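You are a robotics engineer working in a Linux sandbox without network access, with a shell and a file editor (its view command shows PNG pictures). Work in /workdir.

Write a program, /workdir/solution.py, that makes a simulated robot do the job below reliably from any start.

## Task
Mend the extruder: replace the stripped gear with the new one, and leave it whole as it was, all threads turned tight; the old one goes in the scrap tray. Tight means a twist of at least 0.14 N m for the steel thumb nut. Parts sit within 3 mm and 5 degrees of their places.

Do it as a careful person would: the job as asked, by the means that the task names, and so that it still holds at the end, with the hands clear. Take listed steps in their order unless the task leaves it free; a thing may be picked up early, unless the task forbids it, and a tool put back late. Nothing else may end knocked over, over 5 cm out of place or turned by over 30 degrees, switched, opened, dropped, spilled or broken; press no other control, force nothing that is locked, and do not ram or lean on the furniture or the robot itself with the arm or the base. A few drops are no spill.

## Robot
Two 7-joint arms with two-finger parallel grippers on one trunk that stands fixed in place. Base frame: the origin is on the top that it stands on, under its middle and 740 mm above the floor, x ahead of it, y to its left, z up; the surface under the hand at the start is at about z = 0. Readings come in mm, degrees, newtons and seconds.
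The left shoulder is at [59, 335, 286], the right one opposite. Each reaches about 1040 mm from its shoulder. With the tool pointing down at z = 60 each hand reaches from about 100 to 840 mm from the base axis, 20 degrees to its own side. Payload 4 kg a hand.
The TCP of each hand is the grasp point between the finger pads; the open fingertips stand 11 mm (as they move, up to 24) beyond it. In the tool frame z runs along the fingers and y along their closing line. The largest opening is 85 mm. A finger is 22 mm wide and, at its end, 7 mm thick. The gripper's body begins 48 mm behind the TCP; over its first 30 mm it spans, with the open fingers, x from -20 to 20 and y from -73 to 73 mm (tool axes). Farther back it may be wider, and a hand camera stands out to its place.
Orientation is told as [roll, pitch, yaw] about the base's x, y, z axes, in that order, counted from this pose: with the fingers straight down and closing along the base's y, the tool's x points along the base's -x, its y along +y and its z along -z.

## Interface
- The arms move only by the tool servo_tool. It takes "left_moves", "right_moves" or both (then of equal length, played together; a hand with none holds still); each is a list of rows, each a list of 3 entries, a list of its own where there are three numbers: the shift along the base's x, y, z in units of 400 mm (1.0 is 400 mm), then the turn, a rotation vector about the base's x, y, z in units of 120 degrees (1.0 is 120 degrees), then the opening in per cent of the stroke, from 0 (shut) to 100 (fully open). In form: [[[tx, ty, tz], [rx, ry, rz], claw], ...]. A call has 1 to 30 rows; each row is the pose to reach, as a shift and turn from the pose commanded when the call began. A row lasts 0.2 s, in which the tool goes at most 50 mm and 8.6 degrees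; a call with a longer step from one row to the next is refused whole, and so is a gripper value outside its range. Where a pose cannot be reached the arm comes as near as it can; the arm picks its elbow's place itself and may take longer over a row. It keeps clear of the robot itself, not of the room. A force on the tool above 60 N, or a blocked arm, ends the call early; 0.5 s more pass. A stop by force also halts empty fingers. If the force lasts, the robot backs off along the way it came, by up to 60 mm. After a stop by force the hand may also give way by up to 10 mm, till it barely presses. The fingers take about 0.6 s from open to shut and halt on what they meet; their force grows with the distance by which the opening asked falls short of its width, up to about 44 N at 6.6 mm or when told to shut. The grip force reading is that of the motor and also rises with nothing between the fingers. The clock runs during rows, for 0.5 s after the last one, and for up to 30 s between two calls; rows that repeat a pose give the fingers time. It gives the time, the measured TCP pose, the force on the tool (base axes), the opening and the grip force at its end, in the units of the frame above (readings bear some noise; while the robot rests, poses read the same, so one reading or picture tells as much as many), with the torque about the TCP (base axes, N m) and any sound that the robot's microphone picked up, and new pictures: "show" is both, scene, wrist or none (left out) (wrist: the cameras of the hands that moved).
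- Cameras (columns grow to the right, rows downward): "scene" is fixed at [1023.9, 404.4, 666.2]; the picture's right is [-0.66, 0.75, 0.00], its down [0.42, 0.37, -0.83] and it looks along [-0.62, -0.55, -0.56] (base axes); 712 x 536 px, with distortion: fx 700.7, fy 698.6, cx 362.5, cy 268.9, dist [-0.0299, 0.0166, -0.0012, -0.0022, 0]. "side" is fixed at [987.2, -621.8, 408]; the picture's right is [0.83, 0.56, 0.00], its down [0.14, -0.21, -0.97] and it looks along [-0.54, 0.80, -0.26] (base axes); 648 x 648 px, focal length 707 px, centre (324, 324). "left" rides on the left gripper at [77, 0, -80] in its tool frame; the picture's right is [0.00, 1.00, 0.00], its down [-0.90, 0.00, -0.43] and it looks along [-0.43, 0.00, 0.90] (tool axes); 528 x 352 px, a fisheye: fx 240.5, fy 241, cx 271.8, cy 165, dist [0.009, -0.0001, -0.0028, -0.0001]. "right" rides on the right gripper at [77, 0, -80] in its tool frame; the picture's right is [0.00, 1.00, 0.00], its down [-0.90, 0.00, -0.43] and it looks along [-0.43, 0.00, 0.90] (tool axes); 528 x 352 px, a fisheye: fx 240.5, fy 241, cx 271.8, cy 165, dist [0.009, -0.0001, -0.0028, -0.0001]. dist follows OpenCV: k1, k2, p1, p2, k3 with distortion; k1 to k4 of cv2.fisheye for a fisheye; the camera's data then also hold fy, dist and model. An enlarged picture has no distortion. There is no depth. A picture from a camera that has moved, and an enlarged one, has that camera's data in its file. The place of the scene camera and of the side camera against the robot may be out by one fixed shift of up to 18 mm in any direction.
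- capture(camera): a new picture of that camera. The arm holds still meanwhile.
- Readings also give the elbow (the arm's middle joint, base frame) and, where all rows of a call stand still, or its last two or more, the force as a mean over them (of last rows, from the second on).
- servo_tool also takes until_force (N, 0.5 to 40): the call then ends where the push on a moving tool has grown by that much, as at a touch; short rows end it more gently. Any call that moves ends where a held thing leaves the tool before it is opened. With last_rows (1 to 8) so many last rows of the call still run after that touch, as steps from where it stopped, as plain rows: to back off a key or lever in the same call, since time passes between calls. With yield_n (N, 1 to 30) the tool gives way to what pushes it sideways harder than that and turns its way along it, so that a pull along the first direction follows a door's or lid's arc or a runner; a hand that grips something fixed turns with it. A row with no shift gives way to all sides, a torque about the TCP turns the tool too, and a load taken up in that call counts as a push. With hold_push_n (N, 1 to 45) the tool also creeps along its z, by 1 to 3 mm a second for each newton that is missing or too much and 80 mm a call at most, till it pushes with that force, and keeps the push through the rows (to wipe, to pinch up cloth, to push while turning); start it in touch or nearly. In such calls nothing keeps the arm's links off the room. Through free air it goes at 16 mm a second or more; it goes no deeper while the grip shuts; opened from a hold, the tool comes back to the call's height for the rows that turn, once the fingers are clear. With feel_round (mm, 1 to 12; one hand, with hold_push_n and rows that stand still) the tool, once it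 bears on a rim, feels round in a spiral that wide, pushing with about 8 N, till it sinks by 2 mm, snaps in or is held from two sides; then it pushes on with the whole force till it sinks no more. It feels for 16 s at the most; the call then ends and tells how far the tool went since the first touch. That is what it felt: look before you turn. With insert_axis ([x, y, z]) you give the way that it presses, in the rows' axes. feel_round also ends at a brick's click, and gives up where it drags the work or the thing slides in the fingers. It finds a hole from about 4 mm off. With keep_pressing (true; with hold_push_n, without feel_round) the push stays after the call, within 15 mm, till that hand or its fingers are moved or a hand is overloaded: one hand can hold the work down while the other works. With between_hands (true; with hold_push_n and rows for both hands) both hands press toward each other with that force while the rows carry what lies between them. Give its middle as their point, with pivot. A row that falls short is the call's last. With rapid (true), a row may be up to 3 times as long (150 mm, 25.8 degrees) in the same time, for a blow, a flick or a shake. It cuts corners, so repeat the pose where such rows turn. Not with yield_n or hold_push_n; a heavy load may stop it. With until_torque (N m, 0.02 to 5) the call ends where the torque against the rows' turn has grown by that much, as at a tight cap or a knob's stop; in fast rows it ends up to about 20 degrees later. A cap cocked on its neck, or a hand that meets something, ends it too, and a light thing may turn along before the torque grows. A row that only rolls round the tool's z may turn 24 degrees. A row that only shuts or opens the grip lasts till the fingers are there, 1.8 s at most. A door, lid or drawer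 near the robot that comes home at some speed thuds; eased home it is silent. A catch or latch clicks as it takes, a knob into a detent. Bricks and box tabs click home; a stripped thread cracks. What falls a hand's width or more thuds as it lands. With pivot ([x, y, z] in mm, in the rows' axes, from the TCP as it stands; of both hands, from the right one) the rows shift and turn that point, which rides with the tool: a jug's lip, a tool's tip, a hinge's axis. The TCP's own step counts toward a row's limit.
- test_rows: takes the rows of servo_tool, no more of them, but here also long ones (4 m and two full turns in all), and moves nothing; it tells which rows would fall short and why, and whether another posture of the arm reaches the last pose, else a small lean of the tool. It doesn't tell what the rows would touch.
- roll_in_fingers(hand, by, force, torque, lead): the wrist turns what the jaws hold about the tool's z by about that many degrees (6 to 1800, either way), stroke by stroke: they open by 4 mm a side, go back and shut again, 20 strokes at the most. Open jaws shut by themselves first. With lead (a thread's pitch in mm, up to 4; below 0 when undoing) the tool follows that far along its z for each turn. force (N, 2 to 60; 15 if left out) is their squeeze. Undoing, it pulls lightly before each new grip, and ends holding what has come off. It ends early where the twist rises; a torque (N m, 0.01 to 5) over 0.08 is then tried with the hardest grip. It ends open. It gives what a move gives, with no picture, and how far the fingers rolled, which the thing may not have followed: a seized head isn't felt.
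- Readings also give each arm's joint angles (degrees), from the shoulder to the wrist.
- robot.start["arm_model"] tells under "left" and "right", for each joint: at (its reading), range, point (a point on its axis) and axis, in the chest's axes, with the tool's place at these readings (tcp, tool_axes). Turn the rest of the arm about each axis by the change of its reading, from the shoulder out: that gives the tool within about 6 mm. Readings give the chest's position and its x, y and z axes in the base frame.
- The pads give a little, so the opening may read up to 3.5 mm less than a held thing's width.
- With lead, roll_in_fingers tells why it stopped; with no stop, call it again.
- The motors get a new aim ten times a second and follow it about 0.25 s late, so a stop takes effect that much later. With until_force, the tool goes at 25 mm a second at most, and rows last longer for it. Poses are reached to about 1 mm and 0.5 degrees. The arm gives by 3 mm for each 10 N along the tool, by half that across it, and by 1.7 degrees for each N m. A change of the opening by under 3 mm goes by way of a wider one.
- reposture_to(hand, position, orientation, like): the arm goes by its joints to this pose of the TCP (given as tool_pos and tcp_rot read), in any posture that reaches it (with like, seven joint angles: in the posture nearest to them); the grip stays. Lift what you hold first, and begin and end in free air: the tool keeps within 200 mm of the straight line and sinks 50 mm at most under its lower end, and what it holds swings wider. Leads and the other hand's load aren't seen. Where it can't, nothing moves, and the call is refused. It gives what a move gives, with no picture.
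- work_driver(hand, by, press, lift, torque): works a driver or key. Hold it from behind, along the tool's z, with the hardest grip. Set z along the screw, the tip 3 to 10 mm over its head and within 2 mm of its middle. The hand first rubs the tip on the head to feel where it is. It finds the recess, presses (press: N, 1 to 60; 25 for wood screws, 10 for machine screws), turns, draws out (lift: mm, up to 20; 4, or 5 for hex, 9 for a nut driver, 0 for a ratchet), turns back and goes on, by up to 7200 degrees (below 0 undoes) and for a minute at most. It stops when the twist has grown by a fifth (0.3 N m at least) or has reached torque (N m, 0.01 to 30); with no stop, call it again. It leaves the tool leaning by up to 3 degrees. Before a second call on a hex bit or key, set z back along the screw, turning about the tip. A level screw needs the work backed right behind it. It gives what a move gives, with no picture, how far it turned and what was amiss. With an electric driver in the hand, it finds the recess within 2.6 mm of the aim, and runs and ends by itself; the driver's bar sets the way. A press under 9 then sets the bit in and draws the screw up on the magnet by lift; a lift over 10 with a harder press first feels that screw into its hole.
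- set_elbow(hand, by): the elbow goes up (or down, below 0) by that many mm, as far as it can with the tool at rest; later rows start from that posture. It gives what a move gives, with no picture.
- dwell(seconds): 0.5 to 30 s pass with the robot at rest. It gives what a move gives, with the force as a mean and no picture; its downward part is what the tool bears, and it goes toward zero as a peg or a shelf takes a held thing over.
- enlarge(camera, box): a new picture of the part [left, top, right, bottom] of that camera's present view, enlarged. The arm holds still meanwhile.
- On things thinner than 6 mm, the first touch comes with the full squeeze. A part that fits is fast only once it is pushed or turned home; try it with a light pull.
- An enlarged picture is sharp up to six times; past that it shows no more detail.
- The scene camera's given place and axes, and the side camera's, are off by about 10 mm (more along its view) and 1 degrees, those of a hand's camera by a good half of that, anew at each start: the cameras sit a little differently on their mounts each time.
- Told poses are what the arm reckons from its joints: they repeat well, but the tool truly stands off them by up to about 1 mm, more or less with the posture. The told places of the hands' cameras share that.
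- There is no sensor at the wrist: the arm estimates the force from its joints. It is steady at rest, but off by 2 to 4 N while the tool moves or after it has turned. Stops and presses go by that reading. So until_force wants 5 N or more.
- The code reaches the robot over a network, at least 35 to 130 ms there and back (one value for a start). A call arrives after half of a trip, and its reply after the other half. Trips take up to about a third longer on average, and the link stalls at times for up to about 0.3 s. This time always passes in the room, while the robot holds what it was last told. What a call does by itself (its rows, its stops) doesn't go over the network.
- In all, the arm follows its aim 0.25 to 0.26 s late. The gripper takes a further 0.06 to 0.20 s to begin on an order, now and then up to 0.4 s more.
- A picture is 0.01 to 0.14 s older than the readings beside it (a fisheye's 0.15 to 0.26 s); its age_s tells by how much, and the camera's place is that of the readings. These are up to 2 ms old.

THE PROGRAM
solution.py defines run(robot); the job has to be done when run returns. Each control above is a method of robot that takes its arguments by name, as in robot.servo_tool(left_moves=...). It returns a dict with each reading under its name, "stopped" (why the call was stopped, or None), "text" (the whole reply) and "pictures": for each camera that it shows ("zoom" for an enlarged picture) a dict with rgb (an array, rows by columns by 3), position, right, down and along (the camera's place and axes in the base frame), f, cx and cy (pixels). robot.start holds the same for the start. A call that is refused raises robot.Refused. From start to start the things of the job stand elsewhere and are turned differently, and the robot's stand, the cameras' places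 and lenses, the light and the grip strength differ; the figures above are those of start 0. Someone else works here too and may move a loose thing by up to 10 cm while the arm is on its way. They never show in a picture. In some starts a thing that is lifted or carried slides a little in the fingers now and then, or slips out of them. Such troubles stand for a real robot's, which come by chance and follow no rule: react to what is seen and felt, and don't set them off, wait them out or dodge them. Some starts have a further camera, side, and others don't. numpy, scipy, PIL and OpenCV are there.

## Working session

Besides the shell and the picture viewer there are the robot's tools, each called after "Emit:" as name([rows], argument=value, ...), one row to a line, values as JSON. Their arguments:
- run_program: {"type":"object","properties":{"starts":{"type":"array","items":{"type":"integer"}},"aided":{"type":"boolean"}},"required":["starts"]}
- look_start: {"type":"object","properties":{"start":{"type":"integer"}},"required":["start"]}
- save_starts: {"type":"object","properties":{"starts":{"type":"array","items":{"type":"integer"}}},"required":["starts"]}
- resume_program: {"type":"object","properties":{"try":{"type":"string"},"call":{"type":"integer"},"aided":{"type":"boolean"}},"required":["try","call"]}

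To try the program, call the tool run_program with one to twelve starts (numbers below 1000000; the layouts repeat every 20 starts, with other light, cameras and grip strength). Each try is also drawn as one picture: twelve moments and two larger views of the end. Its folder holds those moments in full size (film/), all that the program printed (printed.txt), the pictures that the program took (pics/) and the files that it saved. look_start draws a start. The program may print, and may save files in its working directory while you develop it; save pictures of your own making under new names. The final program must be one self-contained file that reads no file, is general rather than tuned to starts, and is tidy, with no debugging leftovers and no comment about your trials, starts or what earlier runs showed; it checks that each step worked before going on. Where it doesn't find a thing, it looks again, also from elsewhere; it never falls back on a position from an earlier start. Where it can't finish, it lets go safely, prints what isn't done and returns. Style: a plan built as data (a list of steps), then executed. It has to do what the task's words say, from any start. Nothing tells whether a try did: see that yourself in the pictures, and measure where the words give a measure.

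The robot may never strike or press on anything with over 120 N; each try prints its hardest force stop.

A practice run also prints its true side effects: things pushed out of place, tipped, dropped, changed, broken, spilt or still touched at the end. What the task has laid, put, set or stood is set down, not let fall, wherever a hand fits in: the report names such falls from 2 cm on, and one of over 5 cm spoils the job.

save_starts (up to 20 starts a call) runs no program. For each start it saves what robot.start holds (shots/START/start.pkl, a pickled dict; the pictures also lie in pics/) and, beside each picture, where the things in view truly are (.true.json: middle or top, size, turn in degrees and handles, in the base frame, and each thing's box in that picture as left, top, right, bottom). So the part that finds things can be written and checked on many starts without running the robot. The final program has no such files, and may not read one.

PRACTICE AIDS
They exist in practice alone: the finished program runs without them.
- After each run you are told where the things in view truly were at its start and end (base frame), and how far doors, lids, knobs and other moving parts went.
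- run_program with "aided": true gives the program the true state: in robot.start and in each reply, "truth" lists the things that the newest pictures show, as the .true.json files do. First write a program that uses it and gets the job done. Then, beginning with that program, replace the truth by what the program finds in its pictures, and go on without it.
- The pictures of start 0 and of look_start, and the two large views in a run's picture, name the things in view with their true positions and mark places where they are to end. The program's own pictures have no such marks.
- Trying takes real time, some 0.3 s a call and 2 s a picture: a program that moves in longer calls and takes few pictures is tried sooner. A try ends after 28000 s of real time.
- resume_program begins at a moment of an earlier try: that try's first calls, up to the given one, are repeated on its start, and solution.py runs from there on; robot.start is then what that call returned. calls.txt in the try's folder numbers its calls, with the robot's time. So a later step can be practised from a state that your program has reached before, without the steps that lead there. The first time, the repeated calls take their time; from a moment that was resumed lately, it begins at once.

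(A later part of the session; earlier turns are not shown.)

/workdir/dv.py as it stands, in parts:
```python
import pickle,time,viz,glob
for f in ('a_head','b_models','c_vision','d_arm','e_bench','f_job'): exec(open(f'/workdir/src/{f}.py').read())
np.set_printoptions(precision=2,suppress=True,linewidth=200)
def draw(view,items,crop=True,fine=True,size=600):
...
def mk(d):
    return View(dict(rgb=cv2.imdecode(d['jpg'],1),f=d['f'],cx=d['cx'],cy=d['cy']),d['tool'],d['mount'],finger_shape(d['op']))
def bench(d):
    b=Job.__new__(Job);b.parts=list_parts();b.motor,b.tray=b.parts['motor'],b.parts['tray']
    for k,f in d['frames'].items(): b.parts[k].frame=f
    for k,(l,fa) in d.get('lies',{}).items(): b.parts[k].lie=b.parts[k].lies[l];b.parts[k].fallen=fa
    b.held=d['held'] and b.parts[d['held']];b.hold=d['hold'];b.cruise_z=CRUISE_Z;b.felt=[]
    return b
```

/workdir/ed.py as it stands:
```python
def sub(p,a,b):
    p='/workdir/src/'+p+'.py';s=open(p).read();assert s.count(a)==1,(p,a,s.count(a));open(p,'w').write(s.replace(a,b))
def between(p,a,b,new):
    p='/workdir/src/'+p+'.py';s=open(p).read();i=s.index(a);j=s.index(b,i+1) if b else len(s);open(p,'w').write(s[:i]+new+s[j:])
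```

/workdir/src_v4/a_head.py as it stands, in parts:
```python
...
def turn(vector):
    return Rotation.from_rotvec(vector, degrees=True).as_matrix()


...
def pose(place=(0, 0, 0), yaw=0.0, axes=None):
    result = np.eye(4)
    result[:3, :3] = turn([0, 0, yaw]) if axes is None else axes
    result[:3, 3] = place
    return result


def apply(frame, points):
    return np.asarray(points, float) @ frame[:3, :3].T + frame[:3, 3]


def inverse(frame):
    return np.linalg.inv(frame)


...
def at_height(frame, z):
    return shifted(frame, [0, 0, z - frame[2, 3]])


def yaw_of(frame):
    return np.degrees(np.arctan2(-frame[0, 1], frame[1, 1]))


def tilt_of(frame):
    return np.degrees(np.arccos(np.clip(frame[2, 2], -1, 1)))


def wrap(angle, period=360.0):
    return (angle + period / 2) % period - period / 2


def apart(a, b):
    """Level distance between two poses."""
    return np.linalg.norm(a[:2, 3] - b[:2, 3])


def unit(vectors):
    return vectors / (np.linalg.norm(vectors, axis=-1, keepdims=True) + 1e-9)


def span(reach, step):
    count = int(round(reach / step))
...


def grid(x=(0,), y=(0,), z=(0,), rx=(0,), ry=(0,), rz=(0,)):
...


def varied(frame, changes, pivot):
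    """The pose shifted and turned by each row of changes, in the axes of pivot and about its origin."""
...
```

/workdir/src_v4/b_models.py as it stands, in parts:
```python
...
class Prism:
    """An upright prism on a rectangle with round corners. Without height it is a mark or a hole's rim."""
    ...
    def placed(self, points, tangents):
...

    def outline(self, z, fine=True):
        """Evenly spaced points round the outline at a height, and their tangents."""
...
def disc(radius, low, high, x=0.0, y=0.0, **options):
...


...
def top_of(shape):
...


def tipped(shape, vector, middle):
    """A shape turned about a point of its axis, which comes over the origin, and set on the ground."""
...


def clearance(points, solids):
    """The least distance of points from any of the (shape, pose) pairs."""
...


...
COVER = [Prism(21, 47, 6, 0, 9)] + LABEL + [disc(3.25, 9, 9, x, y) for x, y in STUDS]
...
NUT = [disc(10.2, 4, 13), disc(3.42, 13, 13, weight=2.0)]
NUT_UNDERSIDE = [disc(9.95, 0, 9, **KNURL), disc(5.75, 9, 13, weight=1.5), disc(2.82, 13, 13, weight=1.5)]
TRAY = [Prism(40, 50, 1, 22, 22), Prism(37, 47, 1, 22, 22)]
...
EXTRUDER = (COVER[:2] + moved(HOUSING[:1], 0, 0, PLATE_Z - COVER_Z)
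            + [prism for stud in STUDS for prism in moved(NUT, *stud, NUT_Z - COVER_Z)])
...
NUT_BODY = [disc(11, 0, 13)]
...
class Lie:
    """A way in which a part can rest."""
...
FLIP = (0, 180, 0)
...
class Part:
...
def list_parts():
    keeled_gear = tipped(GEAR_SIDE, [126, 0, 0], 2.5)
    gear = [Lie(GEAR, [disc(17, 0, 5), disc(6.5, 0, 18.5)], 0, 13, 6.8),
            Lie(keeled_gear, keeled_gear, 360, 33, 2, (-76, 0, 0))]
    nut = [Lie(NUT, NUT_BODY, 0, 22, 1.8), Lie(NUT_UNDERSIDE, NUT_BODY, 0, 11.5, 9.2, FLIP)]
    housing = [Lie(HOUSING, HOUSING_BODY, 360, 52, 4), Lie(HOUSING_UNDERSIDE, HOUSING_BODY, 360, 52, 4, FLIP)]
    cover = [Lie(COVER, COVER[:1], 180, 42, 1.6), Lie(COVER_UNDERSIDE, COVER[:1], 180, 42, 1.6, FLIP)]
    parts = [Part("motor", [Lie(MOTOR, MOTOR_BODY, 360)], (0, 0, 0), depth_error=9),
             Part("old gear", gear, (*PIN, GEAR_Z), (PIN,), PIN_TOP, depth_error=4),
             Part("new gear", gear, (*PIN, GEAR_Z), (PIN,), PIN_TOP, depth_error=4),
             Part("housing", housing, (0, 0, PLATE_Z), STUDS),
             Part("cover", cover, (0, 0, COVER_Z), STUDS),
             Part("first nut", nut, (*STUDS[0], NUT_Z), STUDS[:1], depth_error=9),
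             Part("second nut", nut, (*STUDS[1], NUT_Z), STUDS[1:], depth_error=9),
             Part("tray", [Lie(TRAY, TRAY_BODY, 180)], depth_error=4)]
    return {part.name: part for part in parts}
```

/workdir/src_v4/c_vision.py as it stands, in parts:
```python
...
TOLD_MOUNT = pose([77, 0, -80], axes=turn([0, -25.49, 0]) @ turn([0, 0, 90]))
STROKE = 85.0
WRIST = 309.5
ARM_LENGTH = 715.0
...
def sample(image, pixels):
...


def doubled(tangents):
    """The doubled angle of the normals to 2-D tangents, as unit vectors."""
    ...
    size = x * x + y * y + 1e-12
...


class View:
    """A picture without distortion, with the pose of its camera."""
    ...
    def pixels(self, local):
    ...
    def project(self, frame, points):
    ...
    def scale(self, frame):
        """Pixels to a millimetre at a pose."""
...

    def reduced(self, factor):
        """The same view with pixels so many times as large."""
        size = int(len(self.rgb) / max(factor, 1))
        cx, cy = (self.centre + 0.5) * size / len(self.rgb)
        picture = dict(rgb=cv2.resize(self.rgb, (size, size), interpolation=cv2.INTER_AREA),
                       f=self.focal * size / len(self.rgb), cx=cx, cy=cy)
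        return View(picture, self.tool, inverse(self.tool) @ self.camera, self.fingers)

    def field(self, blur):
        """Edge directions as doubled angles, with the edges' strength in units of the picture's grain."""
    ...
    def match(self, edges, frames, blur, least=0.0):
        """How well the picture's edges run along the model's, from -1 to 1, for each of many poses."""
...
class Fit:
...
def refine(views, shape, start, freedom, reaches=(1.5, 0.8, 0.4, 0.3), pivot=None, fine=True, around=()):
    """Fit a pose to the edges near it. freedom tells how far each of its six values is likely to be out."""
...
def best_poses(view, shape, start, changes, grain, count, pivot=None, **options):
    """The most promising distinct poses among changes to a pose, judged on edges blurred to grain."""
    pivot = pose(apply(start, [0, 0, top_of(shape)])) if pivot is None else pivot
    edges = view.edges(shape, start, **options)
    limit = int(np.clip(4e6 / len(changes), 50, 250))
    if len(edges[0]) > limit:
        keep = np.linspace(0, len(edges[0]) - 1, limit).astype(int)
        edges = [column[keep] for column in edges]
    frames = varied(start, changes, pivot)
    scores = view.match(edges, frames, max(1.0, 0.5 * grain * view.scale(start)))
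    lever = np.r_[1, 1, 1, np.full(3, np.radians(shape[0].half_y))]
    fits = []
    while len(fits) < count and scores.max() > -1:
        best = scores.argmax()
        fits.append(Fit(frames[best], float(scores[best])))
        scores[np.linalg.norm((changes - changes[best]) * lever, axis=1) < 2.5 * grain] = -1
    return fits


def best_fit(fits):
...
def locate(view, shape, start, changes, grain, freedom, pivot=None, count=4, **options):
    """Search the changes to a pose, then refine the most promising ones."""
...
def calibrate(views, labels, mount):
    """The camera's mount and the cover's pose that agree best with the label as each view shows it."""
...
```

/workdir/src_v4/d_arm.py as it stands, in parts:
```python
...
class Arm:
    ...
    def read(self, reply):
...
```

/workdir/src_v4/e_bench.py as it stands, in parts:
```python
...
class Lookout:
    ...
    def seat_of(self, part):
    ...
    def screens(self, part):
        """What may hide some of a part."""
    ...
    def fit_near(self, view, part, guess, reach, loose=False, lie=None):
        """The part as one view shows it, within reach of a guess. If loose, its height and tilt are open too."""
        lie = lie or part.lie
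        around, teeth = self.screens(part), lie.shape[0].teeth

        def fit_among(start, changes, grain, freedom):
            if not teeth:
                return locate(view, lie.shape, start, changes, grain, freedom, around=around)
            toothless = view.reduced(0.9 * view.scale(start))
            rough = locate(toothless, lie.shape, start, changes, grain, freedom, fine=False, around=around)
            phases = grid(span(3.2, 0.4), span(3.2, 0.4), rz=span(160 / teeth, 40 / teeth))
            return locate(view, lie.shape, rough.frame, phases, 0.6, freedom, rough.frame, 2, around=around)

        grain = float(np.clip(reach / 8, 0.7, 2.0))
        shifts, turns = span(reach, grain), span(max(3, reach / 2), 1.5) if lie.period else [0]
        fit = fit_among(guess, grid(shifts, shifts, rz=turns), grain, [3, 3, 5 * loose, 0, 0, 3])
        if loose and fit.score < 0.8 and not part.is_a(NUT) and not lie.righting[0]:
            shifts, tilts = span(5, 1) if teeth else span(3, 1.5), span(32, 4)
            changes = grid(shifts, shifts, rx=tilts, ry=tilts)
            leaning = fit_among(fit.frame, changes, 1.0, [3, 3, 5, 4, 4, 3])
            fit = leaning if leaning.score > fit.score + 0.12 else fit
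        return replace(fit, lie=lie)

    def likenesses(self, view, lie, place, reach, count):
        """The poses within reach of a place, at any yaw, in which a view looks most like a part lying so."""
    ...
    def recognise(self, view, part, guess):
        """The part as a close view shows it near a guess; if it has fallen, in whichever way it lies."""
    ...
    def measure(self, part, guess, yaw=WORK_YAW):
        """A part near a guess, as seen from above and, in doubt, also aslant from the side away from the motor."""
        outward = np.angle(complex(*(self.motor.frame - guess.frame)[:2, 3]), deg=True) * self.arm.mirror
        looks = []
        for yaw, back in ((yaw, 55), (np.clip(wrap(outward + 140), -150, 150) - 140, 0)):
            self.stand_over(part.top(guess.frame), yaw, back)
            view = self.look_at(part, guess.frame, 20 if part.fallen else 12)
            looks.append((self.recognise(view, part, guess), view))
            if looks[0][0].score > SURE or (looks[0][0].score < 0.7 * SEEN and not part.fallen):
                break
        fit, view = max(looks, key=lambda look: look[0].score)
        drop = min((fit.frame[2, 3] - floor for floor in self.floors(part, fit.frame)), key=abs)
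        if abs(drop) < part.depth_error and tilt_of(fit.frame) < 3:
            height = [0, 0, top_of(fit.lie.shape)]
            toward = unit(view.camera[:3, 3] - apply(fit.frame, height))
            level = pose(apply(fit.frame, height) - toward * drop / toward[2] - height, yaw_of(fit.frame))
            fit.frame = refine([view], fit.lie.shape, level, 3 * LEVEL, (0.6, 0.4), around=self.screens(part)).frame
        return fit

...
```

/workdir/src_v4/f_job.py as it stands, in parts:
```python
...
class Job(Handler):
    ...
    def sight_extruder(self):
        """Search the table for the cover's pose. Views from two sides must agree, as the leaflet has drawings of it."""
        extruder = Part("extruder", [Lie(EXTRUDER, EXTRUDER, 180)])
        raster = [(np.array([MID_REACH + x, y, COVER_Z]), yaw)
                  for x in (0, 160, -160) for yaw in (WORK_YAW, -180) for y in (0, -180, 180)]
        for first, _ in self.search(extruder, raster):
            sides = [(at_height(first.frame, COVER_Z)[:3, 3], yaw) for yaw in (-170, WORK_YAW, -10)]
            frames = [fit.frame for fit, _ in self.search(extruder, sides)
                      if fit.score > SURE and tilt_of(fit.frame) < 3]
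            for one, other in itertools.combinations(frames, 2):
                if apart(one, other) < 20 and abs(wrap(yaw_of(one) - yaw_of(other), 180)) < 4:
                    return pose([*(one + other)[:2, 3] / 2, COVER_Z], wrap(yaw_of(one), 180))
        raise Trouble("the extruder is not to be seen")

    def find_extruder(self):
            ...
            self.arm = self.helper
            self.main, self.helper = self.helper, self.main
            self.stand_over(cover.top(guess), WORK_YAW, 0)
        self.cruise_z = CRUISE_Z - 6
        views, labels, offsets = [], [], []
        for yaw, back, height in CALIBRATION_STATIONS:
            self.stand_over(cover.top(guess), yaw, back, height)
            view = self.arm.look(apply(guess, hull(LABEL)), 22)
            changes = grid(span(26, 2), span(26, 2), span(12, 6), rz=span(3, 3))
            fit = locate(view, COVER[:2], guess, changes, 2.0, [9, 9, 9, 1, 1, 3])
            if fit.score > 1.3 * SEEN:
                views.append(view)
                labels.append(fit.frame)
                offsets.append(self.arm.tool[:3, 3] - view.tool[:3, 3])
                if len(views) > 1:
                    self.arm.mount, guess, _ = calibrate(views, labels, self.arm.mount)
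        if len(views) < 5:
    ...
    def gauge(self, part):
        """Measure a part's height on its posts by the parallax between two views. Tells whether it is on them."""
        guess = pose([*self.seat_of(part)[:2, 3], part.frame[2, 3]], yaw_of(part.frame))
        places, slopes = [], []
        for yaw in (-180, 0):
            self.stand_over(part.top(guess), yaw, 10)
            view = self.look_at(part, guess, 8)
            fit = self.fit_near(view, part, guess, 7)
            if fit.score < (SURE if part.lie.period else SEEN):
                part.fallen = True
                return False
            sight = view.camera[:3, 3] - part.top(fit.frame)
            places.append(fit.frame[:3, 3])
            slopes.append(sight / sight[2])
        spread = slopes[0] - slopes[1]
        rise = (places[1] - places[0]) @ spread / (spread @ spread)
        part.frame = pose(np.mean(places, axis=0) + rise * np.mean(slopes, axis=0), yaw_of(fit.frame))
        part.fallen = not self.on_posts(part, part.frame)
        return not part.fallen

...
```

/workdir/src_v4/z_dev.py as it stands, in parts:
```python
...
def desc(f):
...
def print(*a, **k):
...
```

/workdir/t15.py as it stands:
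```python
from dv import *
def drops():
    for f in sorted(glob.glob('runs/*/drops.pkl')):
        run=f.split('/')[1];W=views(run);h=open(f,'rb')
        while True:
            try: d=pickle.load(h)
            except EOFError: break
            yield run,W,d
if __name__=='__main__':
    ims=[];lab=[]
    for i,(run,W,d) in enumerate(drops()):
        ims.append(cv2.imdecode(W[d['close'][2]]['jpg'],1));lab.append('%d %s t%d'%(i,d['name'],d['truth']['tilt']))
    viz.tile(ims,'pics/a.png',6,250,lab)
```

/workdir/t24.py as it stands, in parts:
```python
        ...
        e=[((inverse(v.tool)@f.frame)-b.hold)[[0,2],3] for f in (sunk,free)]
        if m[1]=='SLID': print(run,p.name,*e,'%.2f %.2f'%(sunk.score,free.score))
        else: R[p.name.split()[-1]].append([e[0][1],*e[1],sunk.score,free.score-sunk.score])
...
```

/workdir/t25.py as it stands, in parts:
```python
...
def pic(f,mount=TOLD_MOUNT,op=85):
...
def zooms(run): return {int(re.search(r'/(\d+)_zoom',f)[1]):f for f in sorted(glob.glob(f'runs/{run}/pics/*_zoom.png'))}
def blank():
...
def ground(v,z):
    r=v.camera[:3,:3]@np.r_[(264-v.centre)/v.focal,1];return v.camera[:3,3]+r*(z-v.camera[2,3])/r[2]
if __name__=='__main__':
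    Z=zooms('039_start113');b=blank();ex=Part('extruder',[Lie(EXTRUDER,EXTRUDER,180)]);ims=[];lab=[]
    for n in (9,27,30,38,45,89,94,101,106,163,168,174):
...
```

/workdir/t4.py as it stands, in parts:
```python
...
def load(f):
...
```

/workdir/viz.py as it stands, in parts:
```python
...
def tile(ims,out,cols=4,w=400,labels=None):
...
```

View /workdir/pics/a.png

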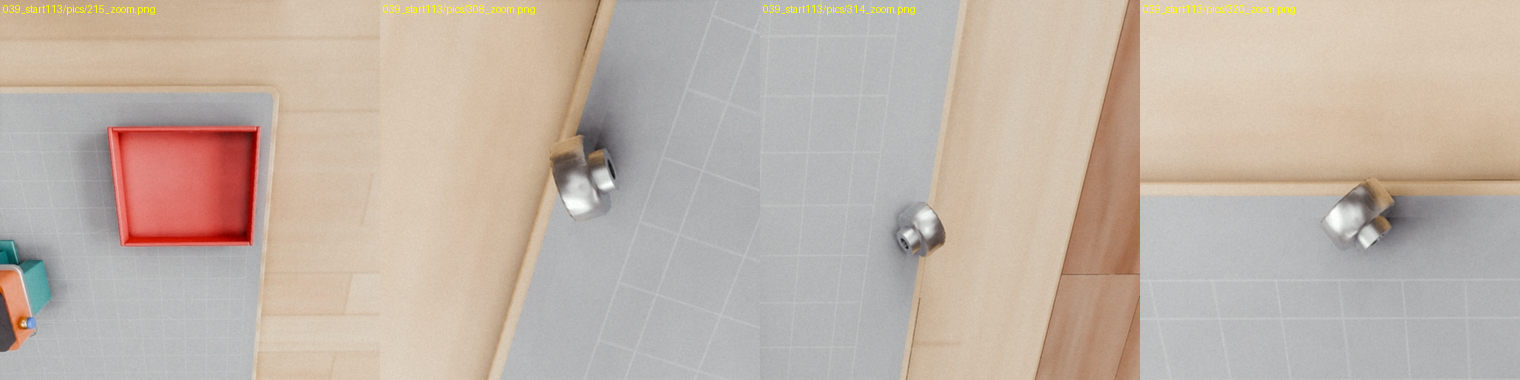

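```bash
cd /workdir && cat > e.py <<'EOF'
from ed import *
sub('c_vision','''    def reduced(self, factor):''','''    def sight(self, point):
        """The way from a point to the camera, for each millimetre of height."""
        way = self.camera[:3, 3] - point
        return way / way[2]

    def reduced(self, factor):''')
sub('c_vision','''    """The most promising distinct poses among changes to a pose, judged on edges blurred to grain."""
    pivot = pose(apply(start, [0, 0, top_of(shape)])) if pivot is None else pivot
    edges = view.edges(shape, start, **options)
''','''    """The most promising distinct poses among changes to a pose, judged on edges blurred to grain.

    Without a pivot, turns are about the shape's top, and changes of height go along the line of sight.
    """
    slant = np.zeros(6)
    if pivot is None:
        pivot = pose(apply(start, [0, 0, top_of(shape)]))
        slant[:2] = view.sight(pivot[:3, 3])[:2]
    edges = view.edges(shape, start, **options)
''')
sub('c_vision','''    frames = varied(start, changes, pivot)
    scores''','''    frames = varied(start, changes + np.outer(changes[:, 2], slant), pivot)
    scores''')
sub('c_vision','''STROKE = 85.0
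''','''MOUNT_ERROR = 30.0                  # how far a camera may sit from its told place
STROKE = 85.0
''')
sub('e_bench','''        fit = fit_among(guess, grid(shifts, shifts, rz=turns), grain, [3, 3, 5 * loose, 0, 0, 3])
''','''        depths = span(MOUNT_ERROR, 6) if self.motor.frame is None else [0]
        fit = fit_among(guess, grid(shifts, shifts, depths, rz=turns), grain, [3, 3, 5 * loose, 0, 0, 3])
''')
sub('e_bench','''            height = [0, 0, top_of(fit.lie.shape)]
            toward = unit(view.camera[:3, 3] - apply(fit.frame, height))
            level = pose(apply(fit.frame, height) - toward * drop / toward[2] - height, yaw_of(fit.frame))
''','''            height = [0, 0, top_of(fit.lie.shape)]
            top = apply(fit.frame, height)
            level = pose(top - drop * view.sight(top) - height, yaw_of(fit.frame))
''')
sub('f_job','''            sight = view.camera[:3, 3] - part.top(fit.frame)
            places.append(fit.frame[:3, 3])
            slopes.append(sight / sight[2])
''','''            places.append(fit.frame[:3, 3])
            slopes.append(view.sight(part.top(fit.frame)))
''')
sub('f_job','''grid(span(26, 2), span(26, 2), span(12, 6), rz=span(3, 3))''','''grid(span(MOUNT_ERROR, 2), span(MOUNT_ERROR, 2), span(MOUNT_ERROR, 5), rz=span(3, 3))''')
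sub('f_job','''apart(one, other) < 20 and''','''apart(one, other) < MOUNT_ERROR and''')
sub('b_models','''NUT_UNDERSIDE = [''','''NUT_SIDE = [disc(10.2, 4, 13, sides=True), disc(5.75, 0, 4, sides=True), disc(2.82, 0, 0), disc(3.42, 13, 13)]
NUT_UNDERSIDE = [''')
sub('b_models','''    nut = [Lie(NUT, NUT_BODY, 0, 22, 1.8), Lie(NUT_UNDERSIDE, NUT_BODY, 0, 11.5, 9.2, FLIP)]
''','''    rolling_nut = tipped(NUT_SIDE, [90, 0, 0], 8.5)
    nut = [Lie(NUT, NUT_BODY, 0, 22, 1.8), Lie(NUT_UNDERSIDE, NUT_BODY, 0, 11.5, 9.2, FLIP),
           Lie(rolling_nut, rolling_nut, 360, 22, 1.2, (-76, 0, 0))]
''')
EOF
python e.py; cat > t26.py <<'EOF'
from t25 import *
def cal(run,ns,guess):
    Z=zooms(run);mount=TOLD_MOUNT;V=[];L=[]
    for n in ns:
        v=pic(Z[n],mount);t=time.time()
        fit=locate(v,COVER[:2],guess,grid(span(30,2),span(30,2),span(30,5),rz=span(3,3)),2.0,[9,9,9,1,1,3]);print('%.2f'%fit.score,end=' ')
        if fit.score>.52:
            V.append(v);L.append(fit.frame)
            if len(V)>1: mount,guess,e=calibrate(V,L,mount)
    print((inverse(TOLD_MOUNT)@mount)[:3,3],desc(guess),e,'%.1fs'%(time.time()-t));return mount,guess
if __name__=='__main__':
    Z=zooms('039_start113');b=blank();ex=Part('extruder',[Lie(EXTRUDER,EXTRUDER,180)])
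    t=time.time()
    print([round(b.recognise(pic(Z[n]),ex,Fit(pose([490,-50,77]),1,ex.lie)).score,2) for n in (9,27,30,38,45,89,94,101,106,163,168,174)],time.time()-t)
    for n in [n for n in Z if 112<n<160]:
        v=pic(Z[n]);p=ground(v,77)
        f=best_fit([b.recognise(v,ex,Fit(g,1,ex.lie)) for g in b.likenesses(v,ex.lie,p,25,3)]);print(n,'%.2f z%.0f t%.0f'%(f.score,f.frame[2,3],tilt_of(f.frame)),end=' | ')
    print();pickle.dump(cal('039_start113',(180,183,185,189,192,194,198,201),pose([482,-50,77])),open('cal113.pkl','wb'))
EOF
python t26.py
```

```text
[0.87, 0.9, 0.93, 0.93, 0.93, 0.86, 0.95, 0.94, 0.93, 0.94, 0.94, 0.93] 10.218590497970581
113 0.21 z54 t0 | 114 0.26 z97 t0 | 115 0.26 z83 t0 | 118 0.24 z53 t31 | 119 0.49 z80 t39 | 120 0.51 z78 t32 | 121 0.38 z98 t0 | 125 0.21 z99 t0 | 126 0.26 z93 t0 | 127 0.49 z81 t21 | 128 0.47 z84 t17 | 130 0.17 z110 t0 | 131 0.26 z71 t0 | 133 0.25 z77 t0 | 134 0.29 z61 t0 | 136 0.22 z45 t0 | 137 0.36 z101 t0 | 138 0.72 z84 t31 | 140 0.70 z84 t31 | 142 0.38 z90 t0 | 143 0.44 z99 t37 | 144 0.38 z89 t0 | 145 0.42 z99 t36 | 149 0.36 z87 t33 | 150 0.32 z53 t0 | 151 0.32 z66 t0 | 152 0.29 z106 t0 | 155 0.32 z58 t0 | 156 0.29 z65 t0 | 158 0.25 z106 t0 | 159 0.30 z63 t0 | 
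0.93 0.94 0.87 0.87 0.88 0.88 0.87 0.86 [ 5.13 -4.12 20.35] [489.61 -50.6   77.  ] yaw -0.09 axis [ 0. -0.]  0.11534513082389894 0.5s
```

```bash
cd /workdir && cat > t27.py <<'EOF'
from t25 import *
from t15 import drops
mount,cover=pickle.load(open('cal113.pkl','rb'))
def b113():
    b=blank();b.motor.frame=at_height(cover,0)
    for k in ('housing','cover','old gear'): b.parts[k].frame=b.seat_of(b.parts[k])
    b.parts['first nut'].frame=pose([549,-151,9]);b.parts['new gear'].frame=pose([670,-131,0]);b.tray.frame=pose([415,115,9]);b.parts['second nut'].fallen=True
    return b
def cases():
    Z=zooms('039_start113')
    for n,f in Z.items():
        if n<299: continue
        v=pic(f,mount,35);u=v.project(pose(),[[619,-2,20]])[0]
        if v.focal>800 and (abs(u-264)<200).all(): yield n,v,b113(),'second nut',np.array([619,-2,9.])
    for i,(run,W,d) in enumerate(drops()):
        if i==23:
            for n in d['zoom']+d['close']:
                b=bench(W[n]);b.parts[d['name']].fallen=True
                yield n,mk(W[n]),b,d['name'],np.array(d['truth']['centre'])-[0,0,11]
if __name__=='__main__':
    ims=[];lab=[]
    for n,v,b,name,c in cases():
        p=b.parts[name];S=[]
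        for lie in p.lies: S.append(best_fit([b.fit_near(v,p,g,6,True,lie) for g in b.likenesses(v,lie,c,15,2)]))
        f=S[2];print(n,'%.2f %.2f'%(S[0].score,S[1].score),desc(f).replace('axis [0. 0.]',''),c,'sc %.1f'%v.scale(f.frame))
        ims.append(draw(v,[(f.lie.shape,f.frame)],size=250));lab.append('%d %.2f'%(n,f.score))
    k=np.unique(np.linspace(0,len(ims)-1,18).astype(int));viz.tile([ims[i] for i in k],'pics/a.png',6,250,[lab[i] for i in k])
EOF
python t27.py
```

```text
308 0.35 0.30 [621.15 -10.19   3.36] yaw 92.73  score 0.32 [619.  -2.   9.] sc 5.0
314 0.42 0.31 [614.31  -0.82   9.75] yaw -75.33  score 0.29 [619.  -2.   9.] sc 3.1
320 0.34 0.27 [621.35 -13.05  11.82] yaw 89.35  score 0.40 [619.  -2.   9.] sc 4.6
328 0.44 0.33 [621.08 -26.17   0.87] yaw -88.80  score 0.64 [619.  -2.   9.] sc 3.8
329 0.41 0.34 [634.22   9.45  -1.92] yaw 89.76  score 0.67 [619.  -2.   9.] sc 4.0
357 0.33 0.29 [625.54   3.15   6.39] yaw 91.62  score 0.55 [619.  -2.   9.] sc 7.0
359 0.35 0.31 [628.02   8.1   11.65] yaw -86.75  score 0.29 [619.  -2.   9.] sc 7.3
363 0.46 0.34 [633.8   16.97   7.06] yaw -91.44  score 0.55 [619.  -2.   9.] sc 6.8
366 0.33 0.30 [621.89  -0.53  12.15] yaw -48.86  score 0.31 [619.  -2.   9.] sc 7.2
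368 0.33 0.28 [625.68   3.21   5.26] yaw 91.78  score 0.54 [619.  -2.   9.] sc 7.0
370 0.35 0.33 [621.62  -0.53  11.88] yaw -49.20  score 0.31 [619.  -2.   9.] sc 7.1
537 0.35 0.29 [621.2   12.05  -6.01] yaw -90.00  score 0.72 [619.  -2.   9.] sc 6.7
540 0.37 0.31 [621.62  -0.65  12.16] yaw -49.09  score 0.32 [619.  -2.   9.] sc 7.2
544 0.39 0.33 [620.75  10.4   -3.61] yaw -89.83  score 0.75 [619.  -2.   9.] sc 5.0
550 0.35 0.28 [625.33   1.41  14.61] yaw 89.78  score 0.51 [619.  -2.   9.] sc 5.2
558 0.34 0.26 [634.02  16.53   7.67] yaw -88.96  score 0.50 [619.  -2.   9.] sc 4.6
566 0.45 0.36 [620.77 -26.62   0.39] yaw -89.06  score 0.64 [619.  -2.   9.] sc 3.8
567 0.45 0.34 [633.9    7.47   1.83] yaw 92.76  score 0.57 [619.  -2.   9.] sc 4.1
589 0.31 0.29 [625.46   3.22   5.67] yaw 91.34  score 0.55 [619.  -2.   9.] sc 7.0
591 0.35 0.31 [627.32   5.94   7.14] yaw -88.40  score 0.28 [619.  -2.   9.] sc 7.1
594 0.34 0.30 [620.79  11.72  -3.32] yaw -89.99  score 0.76 [619.  -2.   9.] sc 6.8
597 0.35 0.32 [627.73   6.76   8.57] yaw -88.70  score 0.29 [619.  -2.   9.] sc 7.2
608 0.40 0.31 [620.69  10.44  -6.49] yaw -90.08  score 0.76 [619.  -2.   9.] sc 4.9
615 0.38 0.28 [625.33  15.04   9.82] yaw 90.11  score 0.52 [619.  -2.   9.] sc 5.0
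620 0.40 0.29 [614.48  -1.52   9.94] yaw -74.20  score 0.30 [619.  -2.   9.] sc 3.1
627 0.38 0.27 [625.05 -12.29  11.93] yaw 89.36  score 0.48 [619.  -2.   9.] sc 4.6
635 0.42 0.34 [620.88 -24.48   3.89] yaw -87.86  score 0.56 [619.  -2.   9.] sc 3.9
636 0.40 0.29 [621.07 -26.51   0.15] yaw -89.05  score 0.65 [619.  -2.   9.] sc 3.9
678 0.40 0.30 [614.61  -3.96   9.66] yaw -52.39  score 0.39 [619.  -2.   9.] sc 3.2
682 0.32 0.29 [634.07  18.56   7.71] yaw -90.12  score 0.51 [619.  -2.   9.] sc 4.7
683 0.33 0.26 [633.84  19.41   7.76] yaw -90.83  score 0.50 [619.  -2.   9.] sc 4.6
693 0.40 0.34 [634.3  -24.37   3.08] yaw 88.93  score 0.59 [619.  -2.   9.] sc 4.0
694 0.40 0.32 [621.06 -25.88   1.46] yaw -88.77  score 0.63 [619.  -2.   9.] sc 4.0
722 0.31 0.29 [625.43   3.2    9.36] yaw 92.40  score 0.52 [619.  -2.   9.] sc 7.2
724 0.37 0.29 [627.12   6.84   6.78] yaw -89.64  score 0.28 [619.  -2.   9.] sc 7.1
726 0.34 0.27 [622.68   9.06  12.31] yaw -89.60  score 0.50 [619.  -2.   9.] sc 7.2
728 0.28 0.31 [627.5   12.2    9.89] yaw -88.91  score 0.28 [619.  -2.   9.] sc 7.2
750 0.42 0.31 [614.34  -0.49   9.34] yaw -75.56  score 0.28 [619.  -2.   9.] sc 3.2
755 0.35 0.28 [633.98  16.93   8.87] yaw -90.43  score 0.50 [619.  -2.   9.] sc 4.6
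757 0.33 0.30 [634.02  16.22   7.29] yaw -90.10  score 0.53 [619.  -2.   9.] sc 4.7
765 0.43 0.34 [634.17 -25.49   2.34] yaw 89.29  score 0.66 [619.  -2.   9.] sc 4.0
794 0.32 0.26 [625.75   2.88   6.81] yaw 90.73  score 0.57 [619.  -2.   9.] sc 7.1
796 0.36 0.30 [628.01   6.98   9.96] yaw -89.34  score 0.29 [619.  -2.   9.] sc 7.3
798 0.36 0.33 [622.78   6.21  13.23] yaw -88.93  score 0.51 [619.  -2.   9.] sc 7.2
800 0.33 0.32 [628.82   7.2   11.24] yaw -88.27  score 0.28 [619.  -2.   9.] sc 7.3
821 0.42 0.33 [617.62  -4.34  12.43] yaw -82.60  score 0.24 [619.  -2.   9.] sc 3.1
827 0.32 0.28 [621.31 -21.27   8.74] yaw 89.80  score 0.50 [619.  -2.   9.] sc 4.5
828 0.39 0.27 [621.3  -21.37  10.05] yaw 89.92  score 0.51 [619.  -2.   9.] sc 4.6
835 0.39 0.36 [620.97 -24.95   1.24] yaw -89.17  score 0.67 [619.  -2.   9.] sc 3.8
837 0.42 0.33 [620.91 -24.15   2.12] yaw -89.19  score 0.66 [619.  -2.   9.] sc 4.0
864 0.32 0.27 [625.76   7.1    5.61] yaw 90.37  score 0.54 [619.  -2.   9.] sc 7.0
866 0.38 0.26 [627.34   6.15   7.12] yaw -89.09  score 0.28 [619.  -2.   9.] sc 7.1
868 0.37 0.29 [621.59   6.35   2.2 ] yaw -88.91  score 0.53 [619.  -2.   9.] sc 6.8
870 0.35 0.32 [621.52  -0.45  12.02] yaw -49.72  score 0.31 [619.  -2.   9.] sc 7.1
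139 0.00 0.00 [502. 242.   0.] yaw -3.00  score 0.00 [523. 263.   0.] sc 5.2
143 0.47 0.33 [537.54 273.57  -2.16] yaw -83.96  score 0.46 [523. 263.   0.] sc 3.6
145 0.43 0.23 [521.37 250.     0.23] yaw 60.69  score 0.26 [523. 263.   0.] sc 6.7
148 0.40 0.33 [523.67 265.31  -5.11] yaw 86.15  score 0.53 [523. 263.   0.] sc 6.2
151 0.40 0.27 [511.26 262.57   2.33] yaw -96.30  score 0.38 [523. 263.   0.] sc 6.4
154 0.36 0.29 [523.85 270.02  -6.46] yaw -145.33  score 0.29 [523. 263.   0.] sc 6.3
```

View /workdir/pics/a.png

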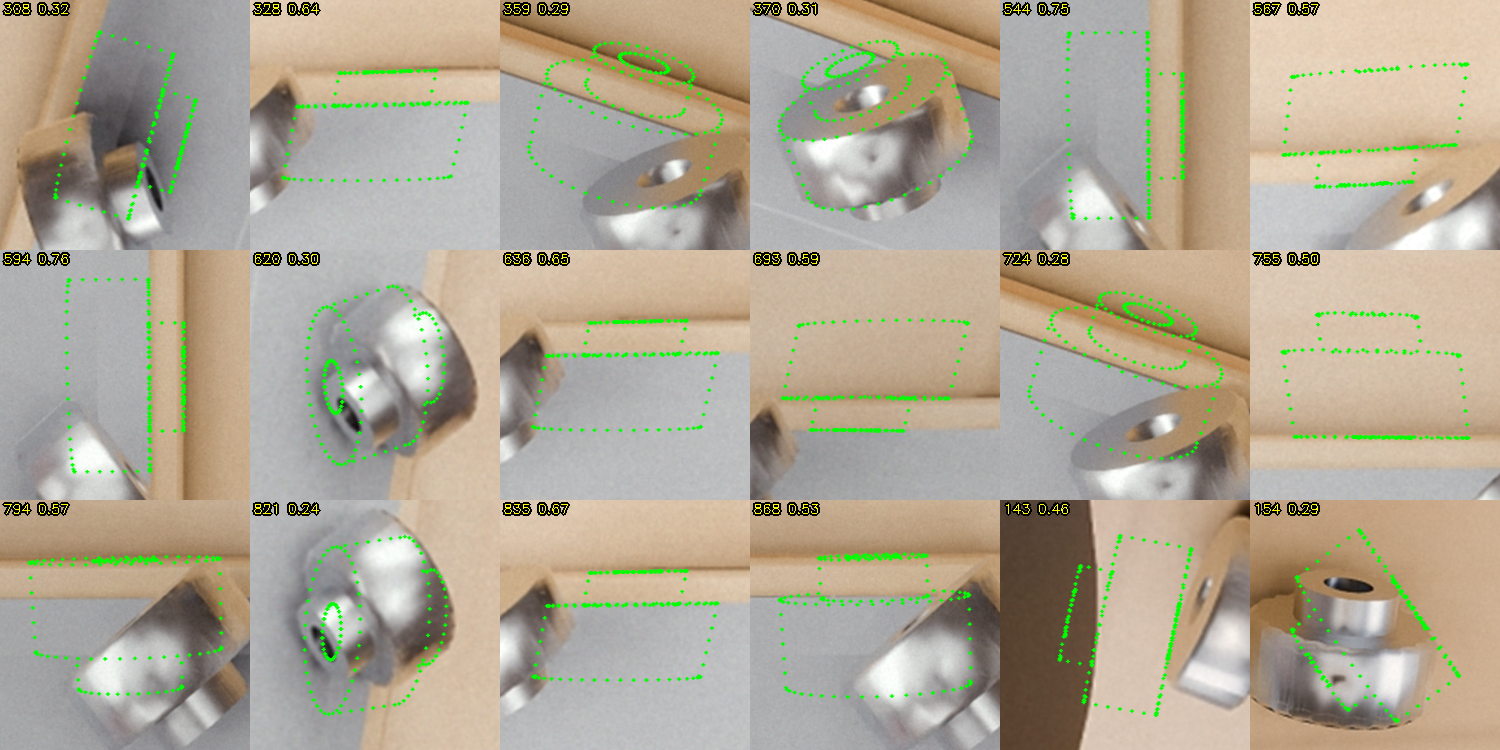

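```bash
cd /workdir; cat > t28.py <<'EOF'
from t27 import *
C=[c for c in cases() if c[0] in (308,314,320,357,359,363,366,537,544,550,558,682,755,798,827,864)]
def shape(r=10.2,lo=4,rb=5.75): 
    return [replace(p,frame=pose([0,0,11],axes=turn([90,0,0]))@pose([0,0,-8.5])) for p in [disc(r,lo,13,sides=True),disc(rb,0,lo,sides=True),disc(2.82,0,0),disc(3.42,13,13)]]
sh=shape();f=refine([c[1] for c in C],sh,pose([620.5,-.7,9],131),[3,3,3,0,0,5],(2,1.5,1,.6,.4));print(desc(f))
for kw in ({},dict(r=10),dict(r=10.5),dict(r=10.8),dict(lo=4.5),dict(lo=5),dict(lo=5.5),dict(rb=5.4),dict(rb=6)):
    S=[refine([c[1]],shape(**kw),f.frame,[3,3,0,0,0,3]).score for c in C];print(kw,'%.2f %.2f'%(np.mean(S),min(S)))
F=[refine([c[1]],sh,f.frame,[3,3,0,0,0,3]) for c in C]
viz.tile([draw(c[1],[(sh,g.frame)],size=370) for c,g in zip(C,F)][:8],'pics/a.png',4,370,['%d %.2f'%(c[0],g.score) for c,g in zip(C,F)][:8])
EOF
python t28.py
```

```text
[620.57  -0.7    9.16] yaw 128.44 axis [0. 0.] score 0.39
{} 0.46 0.28
{'r': 10} 0.47 0.29
{'r': 10.5} 0.46 0.29
{'r': 10.8} 0.45 0.29
{'lo': 4.5} 0.46 0.30
{'lo': 5} 0.43 0.26
{'lo': 5.5} 0.41 0.25
{'rb': 5.4} 0.46 0.28
{'rb': 6} 0.45 0.29
```

View /workdir/pics/a.png

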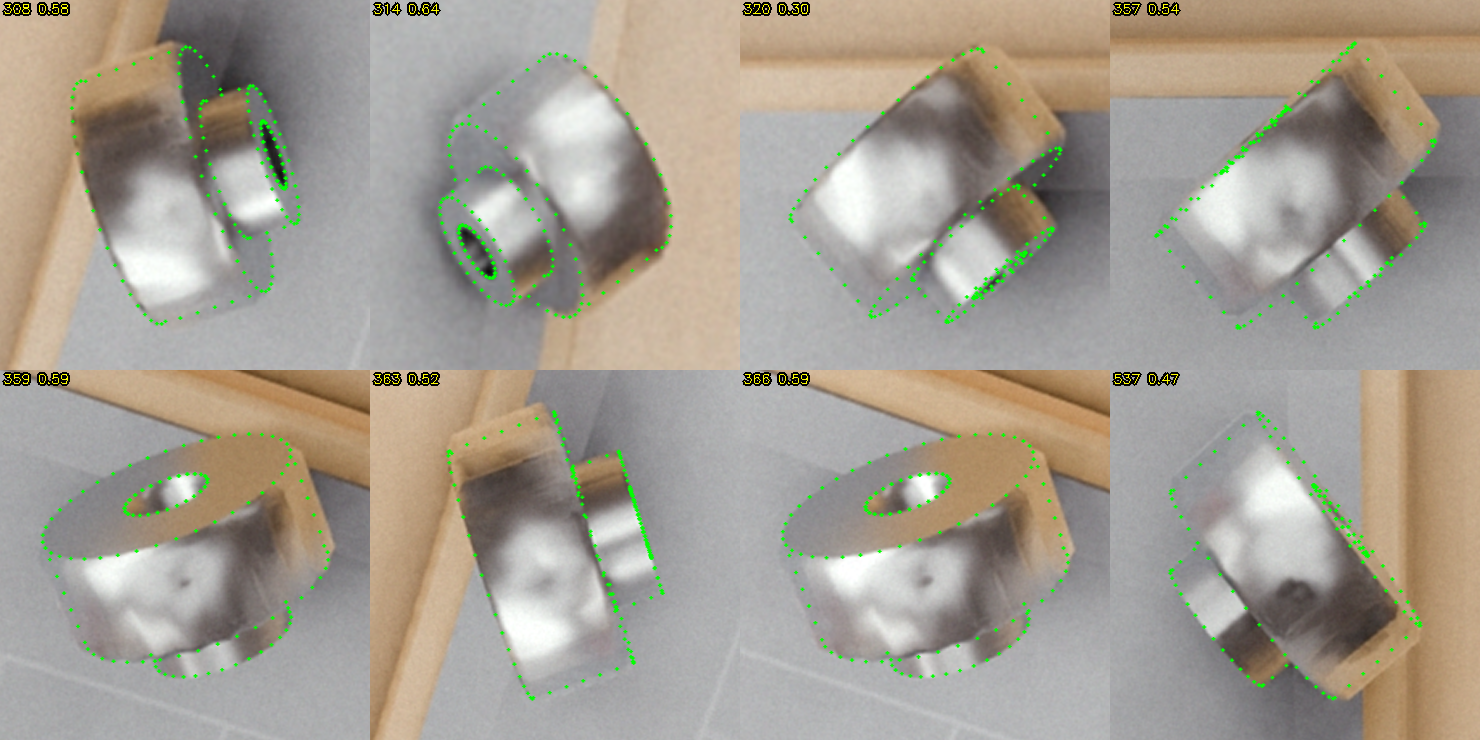

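```bash
cd /workdir && cat > t29.py <<'EOF'
import dv
from t27 import *
from multiprocessing import Pool
cv2.setNumThreads(1)
P={}
def edges(self,eye,fine):
    lines=[self.outline(self.high,fine)]
    if self.frame is not None:
        if self.high>self.low: lines.append(self.outline(self.low,fine))
        eye=apply(inverse(self.frame),eye)
    if self.sides:
        st=self.sides if self.sides is not True else 1.5
        across=unit(np.array([eye[1]-self.y,self.x-eye[0],0]))*(self.half_x+(P['dr'] if 10<self.half_x<12 else 0))
        axis=np.array([[self.x,self.y,z] for z in np.arange(self.high-.7,self.low+.6,-st)])
        lines+=[self.placed(axis+s,np.tile([0,0,1.],(len(axis),1))) for s in (across,-across)]
    return [np.vstack(c) for c in zip(*lines)]
Prism.edges=edges
def lie_():
    sh=[replace(p,frame=pose([0,0,11],axes=turn([90,0,0]))@pose([0,0,-8.5])) for p in [disc(P['r'],4.3,13,sides=P['st']),disc(5.75,0,4.3,sides=P['st']),disc(2.82,0,0,weight=P['h']),disc(3.42,13,13,weight=P['h'])]]
    return Lie(sh,sh,360,22,1.2,(-76,0,0))
def seek(b,v,p,lie,c):
    grain=1.5;w=v.reduced(.4*grain*v.scale(pose(c)));ch=grid(span(15,grain),span(15,grain))
    F=sorted([best_poses(w,lie.shape,pose(c,y),ch,grain,1,fine=False,everywhere=True)[0] for y in range(0,360,15)],key=lambda f:-f.score)
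    return best_fit([b.fit_near(v,p,f.frame,6,P['loose'],lie) for f in F[:4]])
POS=[c for c in cases() if c[0] in (308,314,320,328,357,359,363,366,537,544,550,558,566,591,678,682,755,798,827,864,145,148,151,154)]
Z=zooms('039_start113');NEG=[]
for n,f in Z.items():
    if n<299: continue
    v=pic(f,mount,35);u=v.project(pose(),[[619,-2,20]])[0];c=ground(v,20)-[0,0,11]
    if v.focal>800 and not (abs(u-264)<300).all() and c[0]>330 and (n<370 or n>536): NEG.append((n,v,b113(),'second nut',c))
NEG=NEG[::2]
def one(a):
    k,i,p=a;P.update(p);n,v,b,name,c=(POS,NEG)[k][i];f=seek(b,v,b.parts[name],lie_(),c)
    ok=apart(f.frame,pose(c))<5 and abs(wrap(yaw_of(f.frame)-(128 if n>200 else 86)))<8
    if k: ok=clearance(apply(f.frame,[0,0,22]),b.screens(b.parts[name]))>-2.6
    return n,f.score,ok
if __name__=='__main__':
  with Pool(4) as pool:
    for p in eval(sys.argv[1]):
        p={**dict(r=10.2,dr=.7,st=.3,h=.5,loose=False),**p};t=time.time()
        A=pool.map(one,[(0,i,p) for i in range(len(POS))]);B=pool.map(one,[(1,i,p) for i in range(len(NEG))])
        print(p,'%.0fs'%(time.time()-t));print('  pos',' '.join('%d%s'%(100*s,'' if ok else 'X') for n,s,ok in A));print('  neg',len(B),' '.join('%d:%d'%(n,100*s) for n,s,ok in sorted(B,key=lambda x:-x[1]*x[2])[:8]))
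EOF
nproc; OMP_NUM_THREADS=1 OPENBLAS_NUM_THREADS=1 python t29.py "[{},dict(st=.5),dict(r=10.7,dr=0),dict(loose=True)]"
```

```text
2
{'r': 10.2, 'dr': 0.7, 'st': 0.3, 'h': 0.5, 'loose': False} 49s
  pos 55 58 44X 29X 37X 64 42X 68 43X 53 39X 45X 28X 64 59 36X 36X 50 39X 56 65 50 64 58
  neg 64 602:59 579:47 637:46 302:46 761:45 779:44 349:44 707:44
{'r': 10.2, 'dr': 0.7, 'st': 0.5, 'h': 0.5, 'loose': False} 39s
  pos 38X 57 51X 49X 43X 64 49X 67 52X 52 45X 51X 50X 65 58 48X 44X 40X 50X 40X 63 52 63 59
  neg 64 602:59 707:50 850:48 637:46 744:42 761:41 855:38 336:37
{'r': 10.7, 'dr': 0, 'st': 0.3, 'h': 0.5, 'loose': False} 44s
  pos 54 56 46X 30X 36X 58 42X 61 44X 52 39X 48X 49 60 58 35X 35X 36X 37X 32X 55 53 59 55
  neg 64 602:54 302:53 650:51 579:49 695:49 637:47 761:44 779:44
{'r': 10.2, 'dr': 0.7, 'st': 0.3, 'h': 0.5, 'loose': True} 42s
  pos 56 58 45X 32X 38X 65 42X 67 44X 54 39X 45X 28X 65 59 37X 38X 51 39X 56 65 53 65 60
  neg 64 602:59 579:47 302:47 637:46 761:46 707:44 349:44 779:44
```

```bash
cd /workdir && python - <<'EOF'
s=open('t29.py').read()
s=s.replace("def lie_():",'''def match(self,edges,frames,blur,least=0.):
    points,tangents,weights=(np.float32(c) for c in edges)
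    if len(points)<8: return np.zeros(len(frames))
    D=self.field(blur)[1];chunk=np.float32(inverse(self.camera)@frames);axes=chunk[:,:3,:3].transpose(0,2,1)
    local=points@axes+chunk[:,None,:3,3];pixels=self.pixels(local);t=self.pixels(local+tangents@axes)-pixels;wanted=doubled(t)
    m=np.einsum('mnk,mnk->mn',sample(D,pixels),wanted)
    k=len(frames)//2;w=weights*(np.linalg.norm(t[k],axis=1) if P['len'] else 1)
    c=wanted[k]@unit(w@wanted[k]);S=np.array([m@(w*(1+s*c))/(w@(1+s*c)) for s in (1,-1)])
    return (S.min(0)*P['mn']+S.mean(0)*(1-P['mn']))*weights.sum()/max(weights.sum(),least)
View.match=match
def lie_():''').replace("st=.3,h=.5,loose=False","st=1.2,h=1,loose=True,len=1,mn=1,g=1.5,ys=15").replace("grain=1.5;","grain=P['g'];").replace("range(0,360,15)","range(0,360,P['ys'])").replace("Pool(4)","Pool(2)").replace("print(p,'","print(q,'").replace("for p in eval","for q in eval").replace("**p};t=","**q};t=")
open('t29.py','w').write(s)
EOF
OMP_NUM_THREADS=1 OPENBLAS_NUM_THREADS=1 python t29.py "[{},dict(len=0),dict(g=.8,ys=10),dict(g=.8,ys=10,mn=.5),dict(g=.8,ys=10,len=0),dict(g=.8,ys=10,r=10.7,dr=0)]"
```

```text
{} 38s
  pos 53 60 26X 25X 52 64 26X 64 57 56 22X 44 55 59 61 48 46 49 46 35 69 50 57 61
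  neg 64 637:41 843:34 761:33 557:32 626:32 700:32 850:31 855:31
{'len': 0} 28s
  pos 48 58 22X 46 41 63 24X 65 48 42 42 28 48 59 58 29 30 32 25X 28 44 34 48 61
  neg 64 557:37 761:33 855:31 621:29 637:29 319:29 731:28 822:28
{'g': 0.8, 'ys': 10} 45s
  pos 52 61 38 53 51 64 49 64 58 57 54 47 53 59 59 48 42 46 42 52 69 52 61 61
  neg 64 302:57 557:43 637:40 614:34 761:34 700:33 336:33 772:33
{'g': 0.8, 'ys': 10, 'mn': 0.5} 45s
  pos 55 62 43 55 54 64 53 64 59 57 57 48 55 61 60 49 45 50 46 52 70 56 66 61
  neg 64 302:60 552:47 557:43 637:38 700:35 742:35 843:35 614:34
{'g': 0.8, 'ys': 10, 'len': 0} 44s
  pos 46 58 30 46 40 63 43 65 44 42 47 34 46 59 58 29 30 36 29 42 52 36 51 61
  neg 64 302:49 637:36 557:36 761:33 855:29 336:29 621:29 700:29
{'g': 0.8, 'ys': 10, 'r': 10.7, 'dr': 0} 45s
  pos 49 58 40 50 45 57 43 57 42X 56 53 44 47 55 59 46 39 39 44 49 61 49 52 62
  neg 64 302:47 637:40 557:38 614:36 761:34 552:34 814:32 669:31
```

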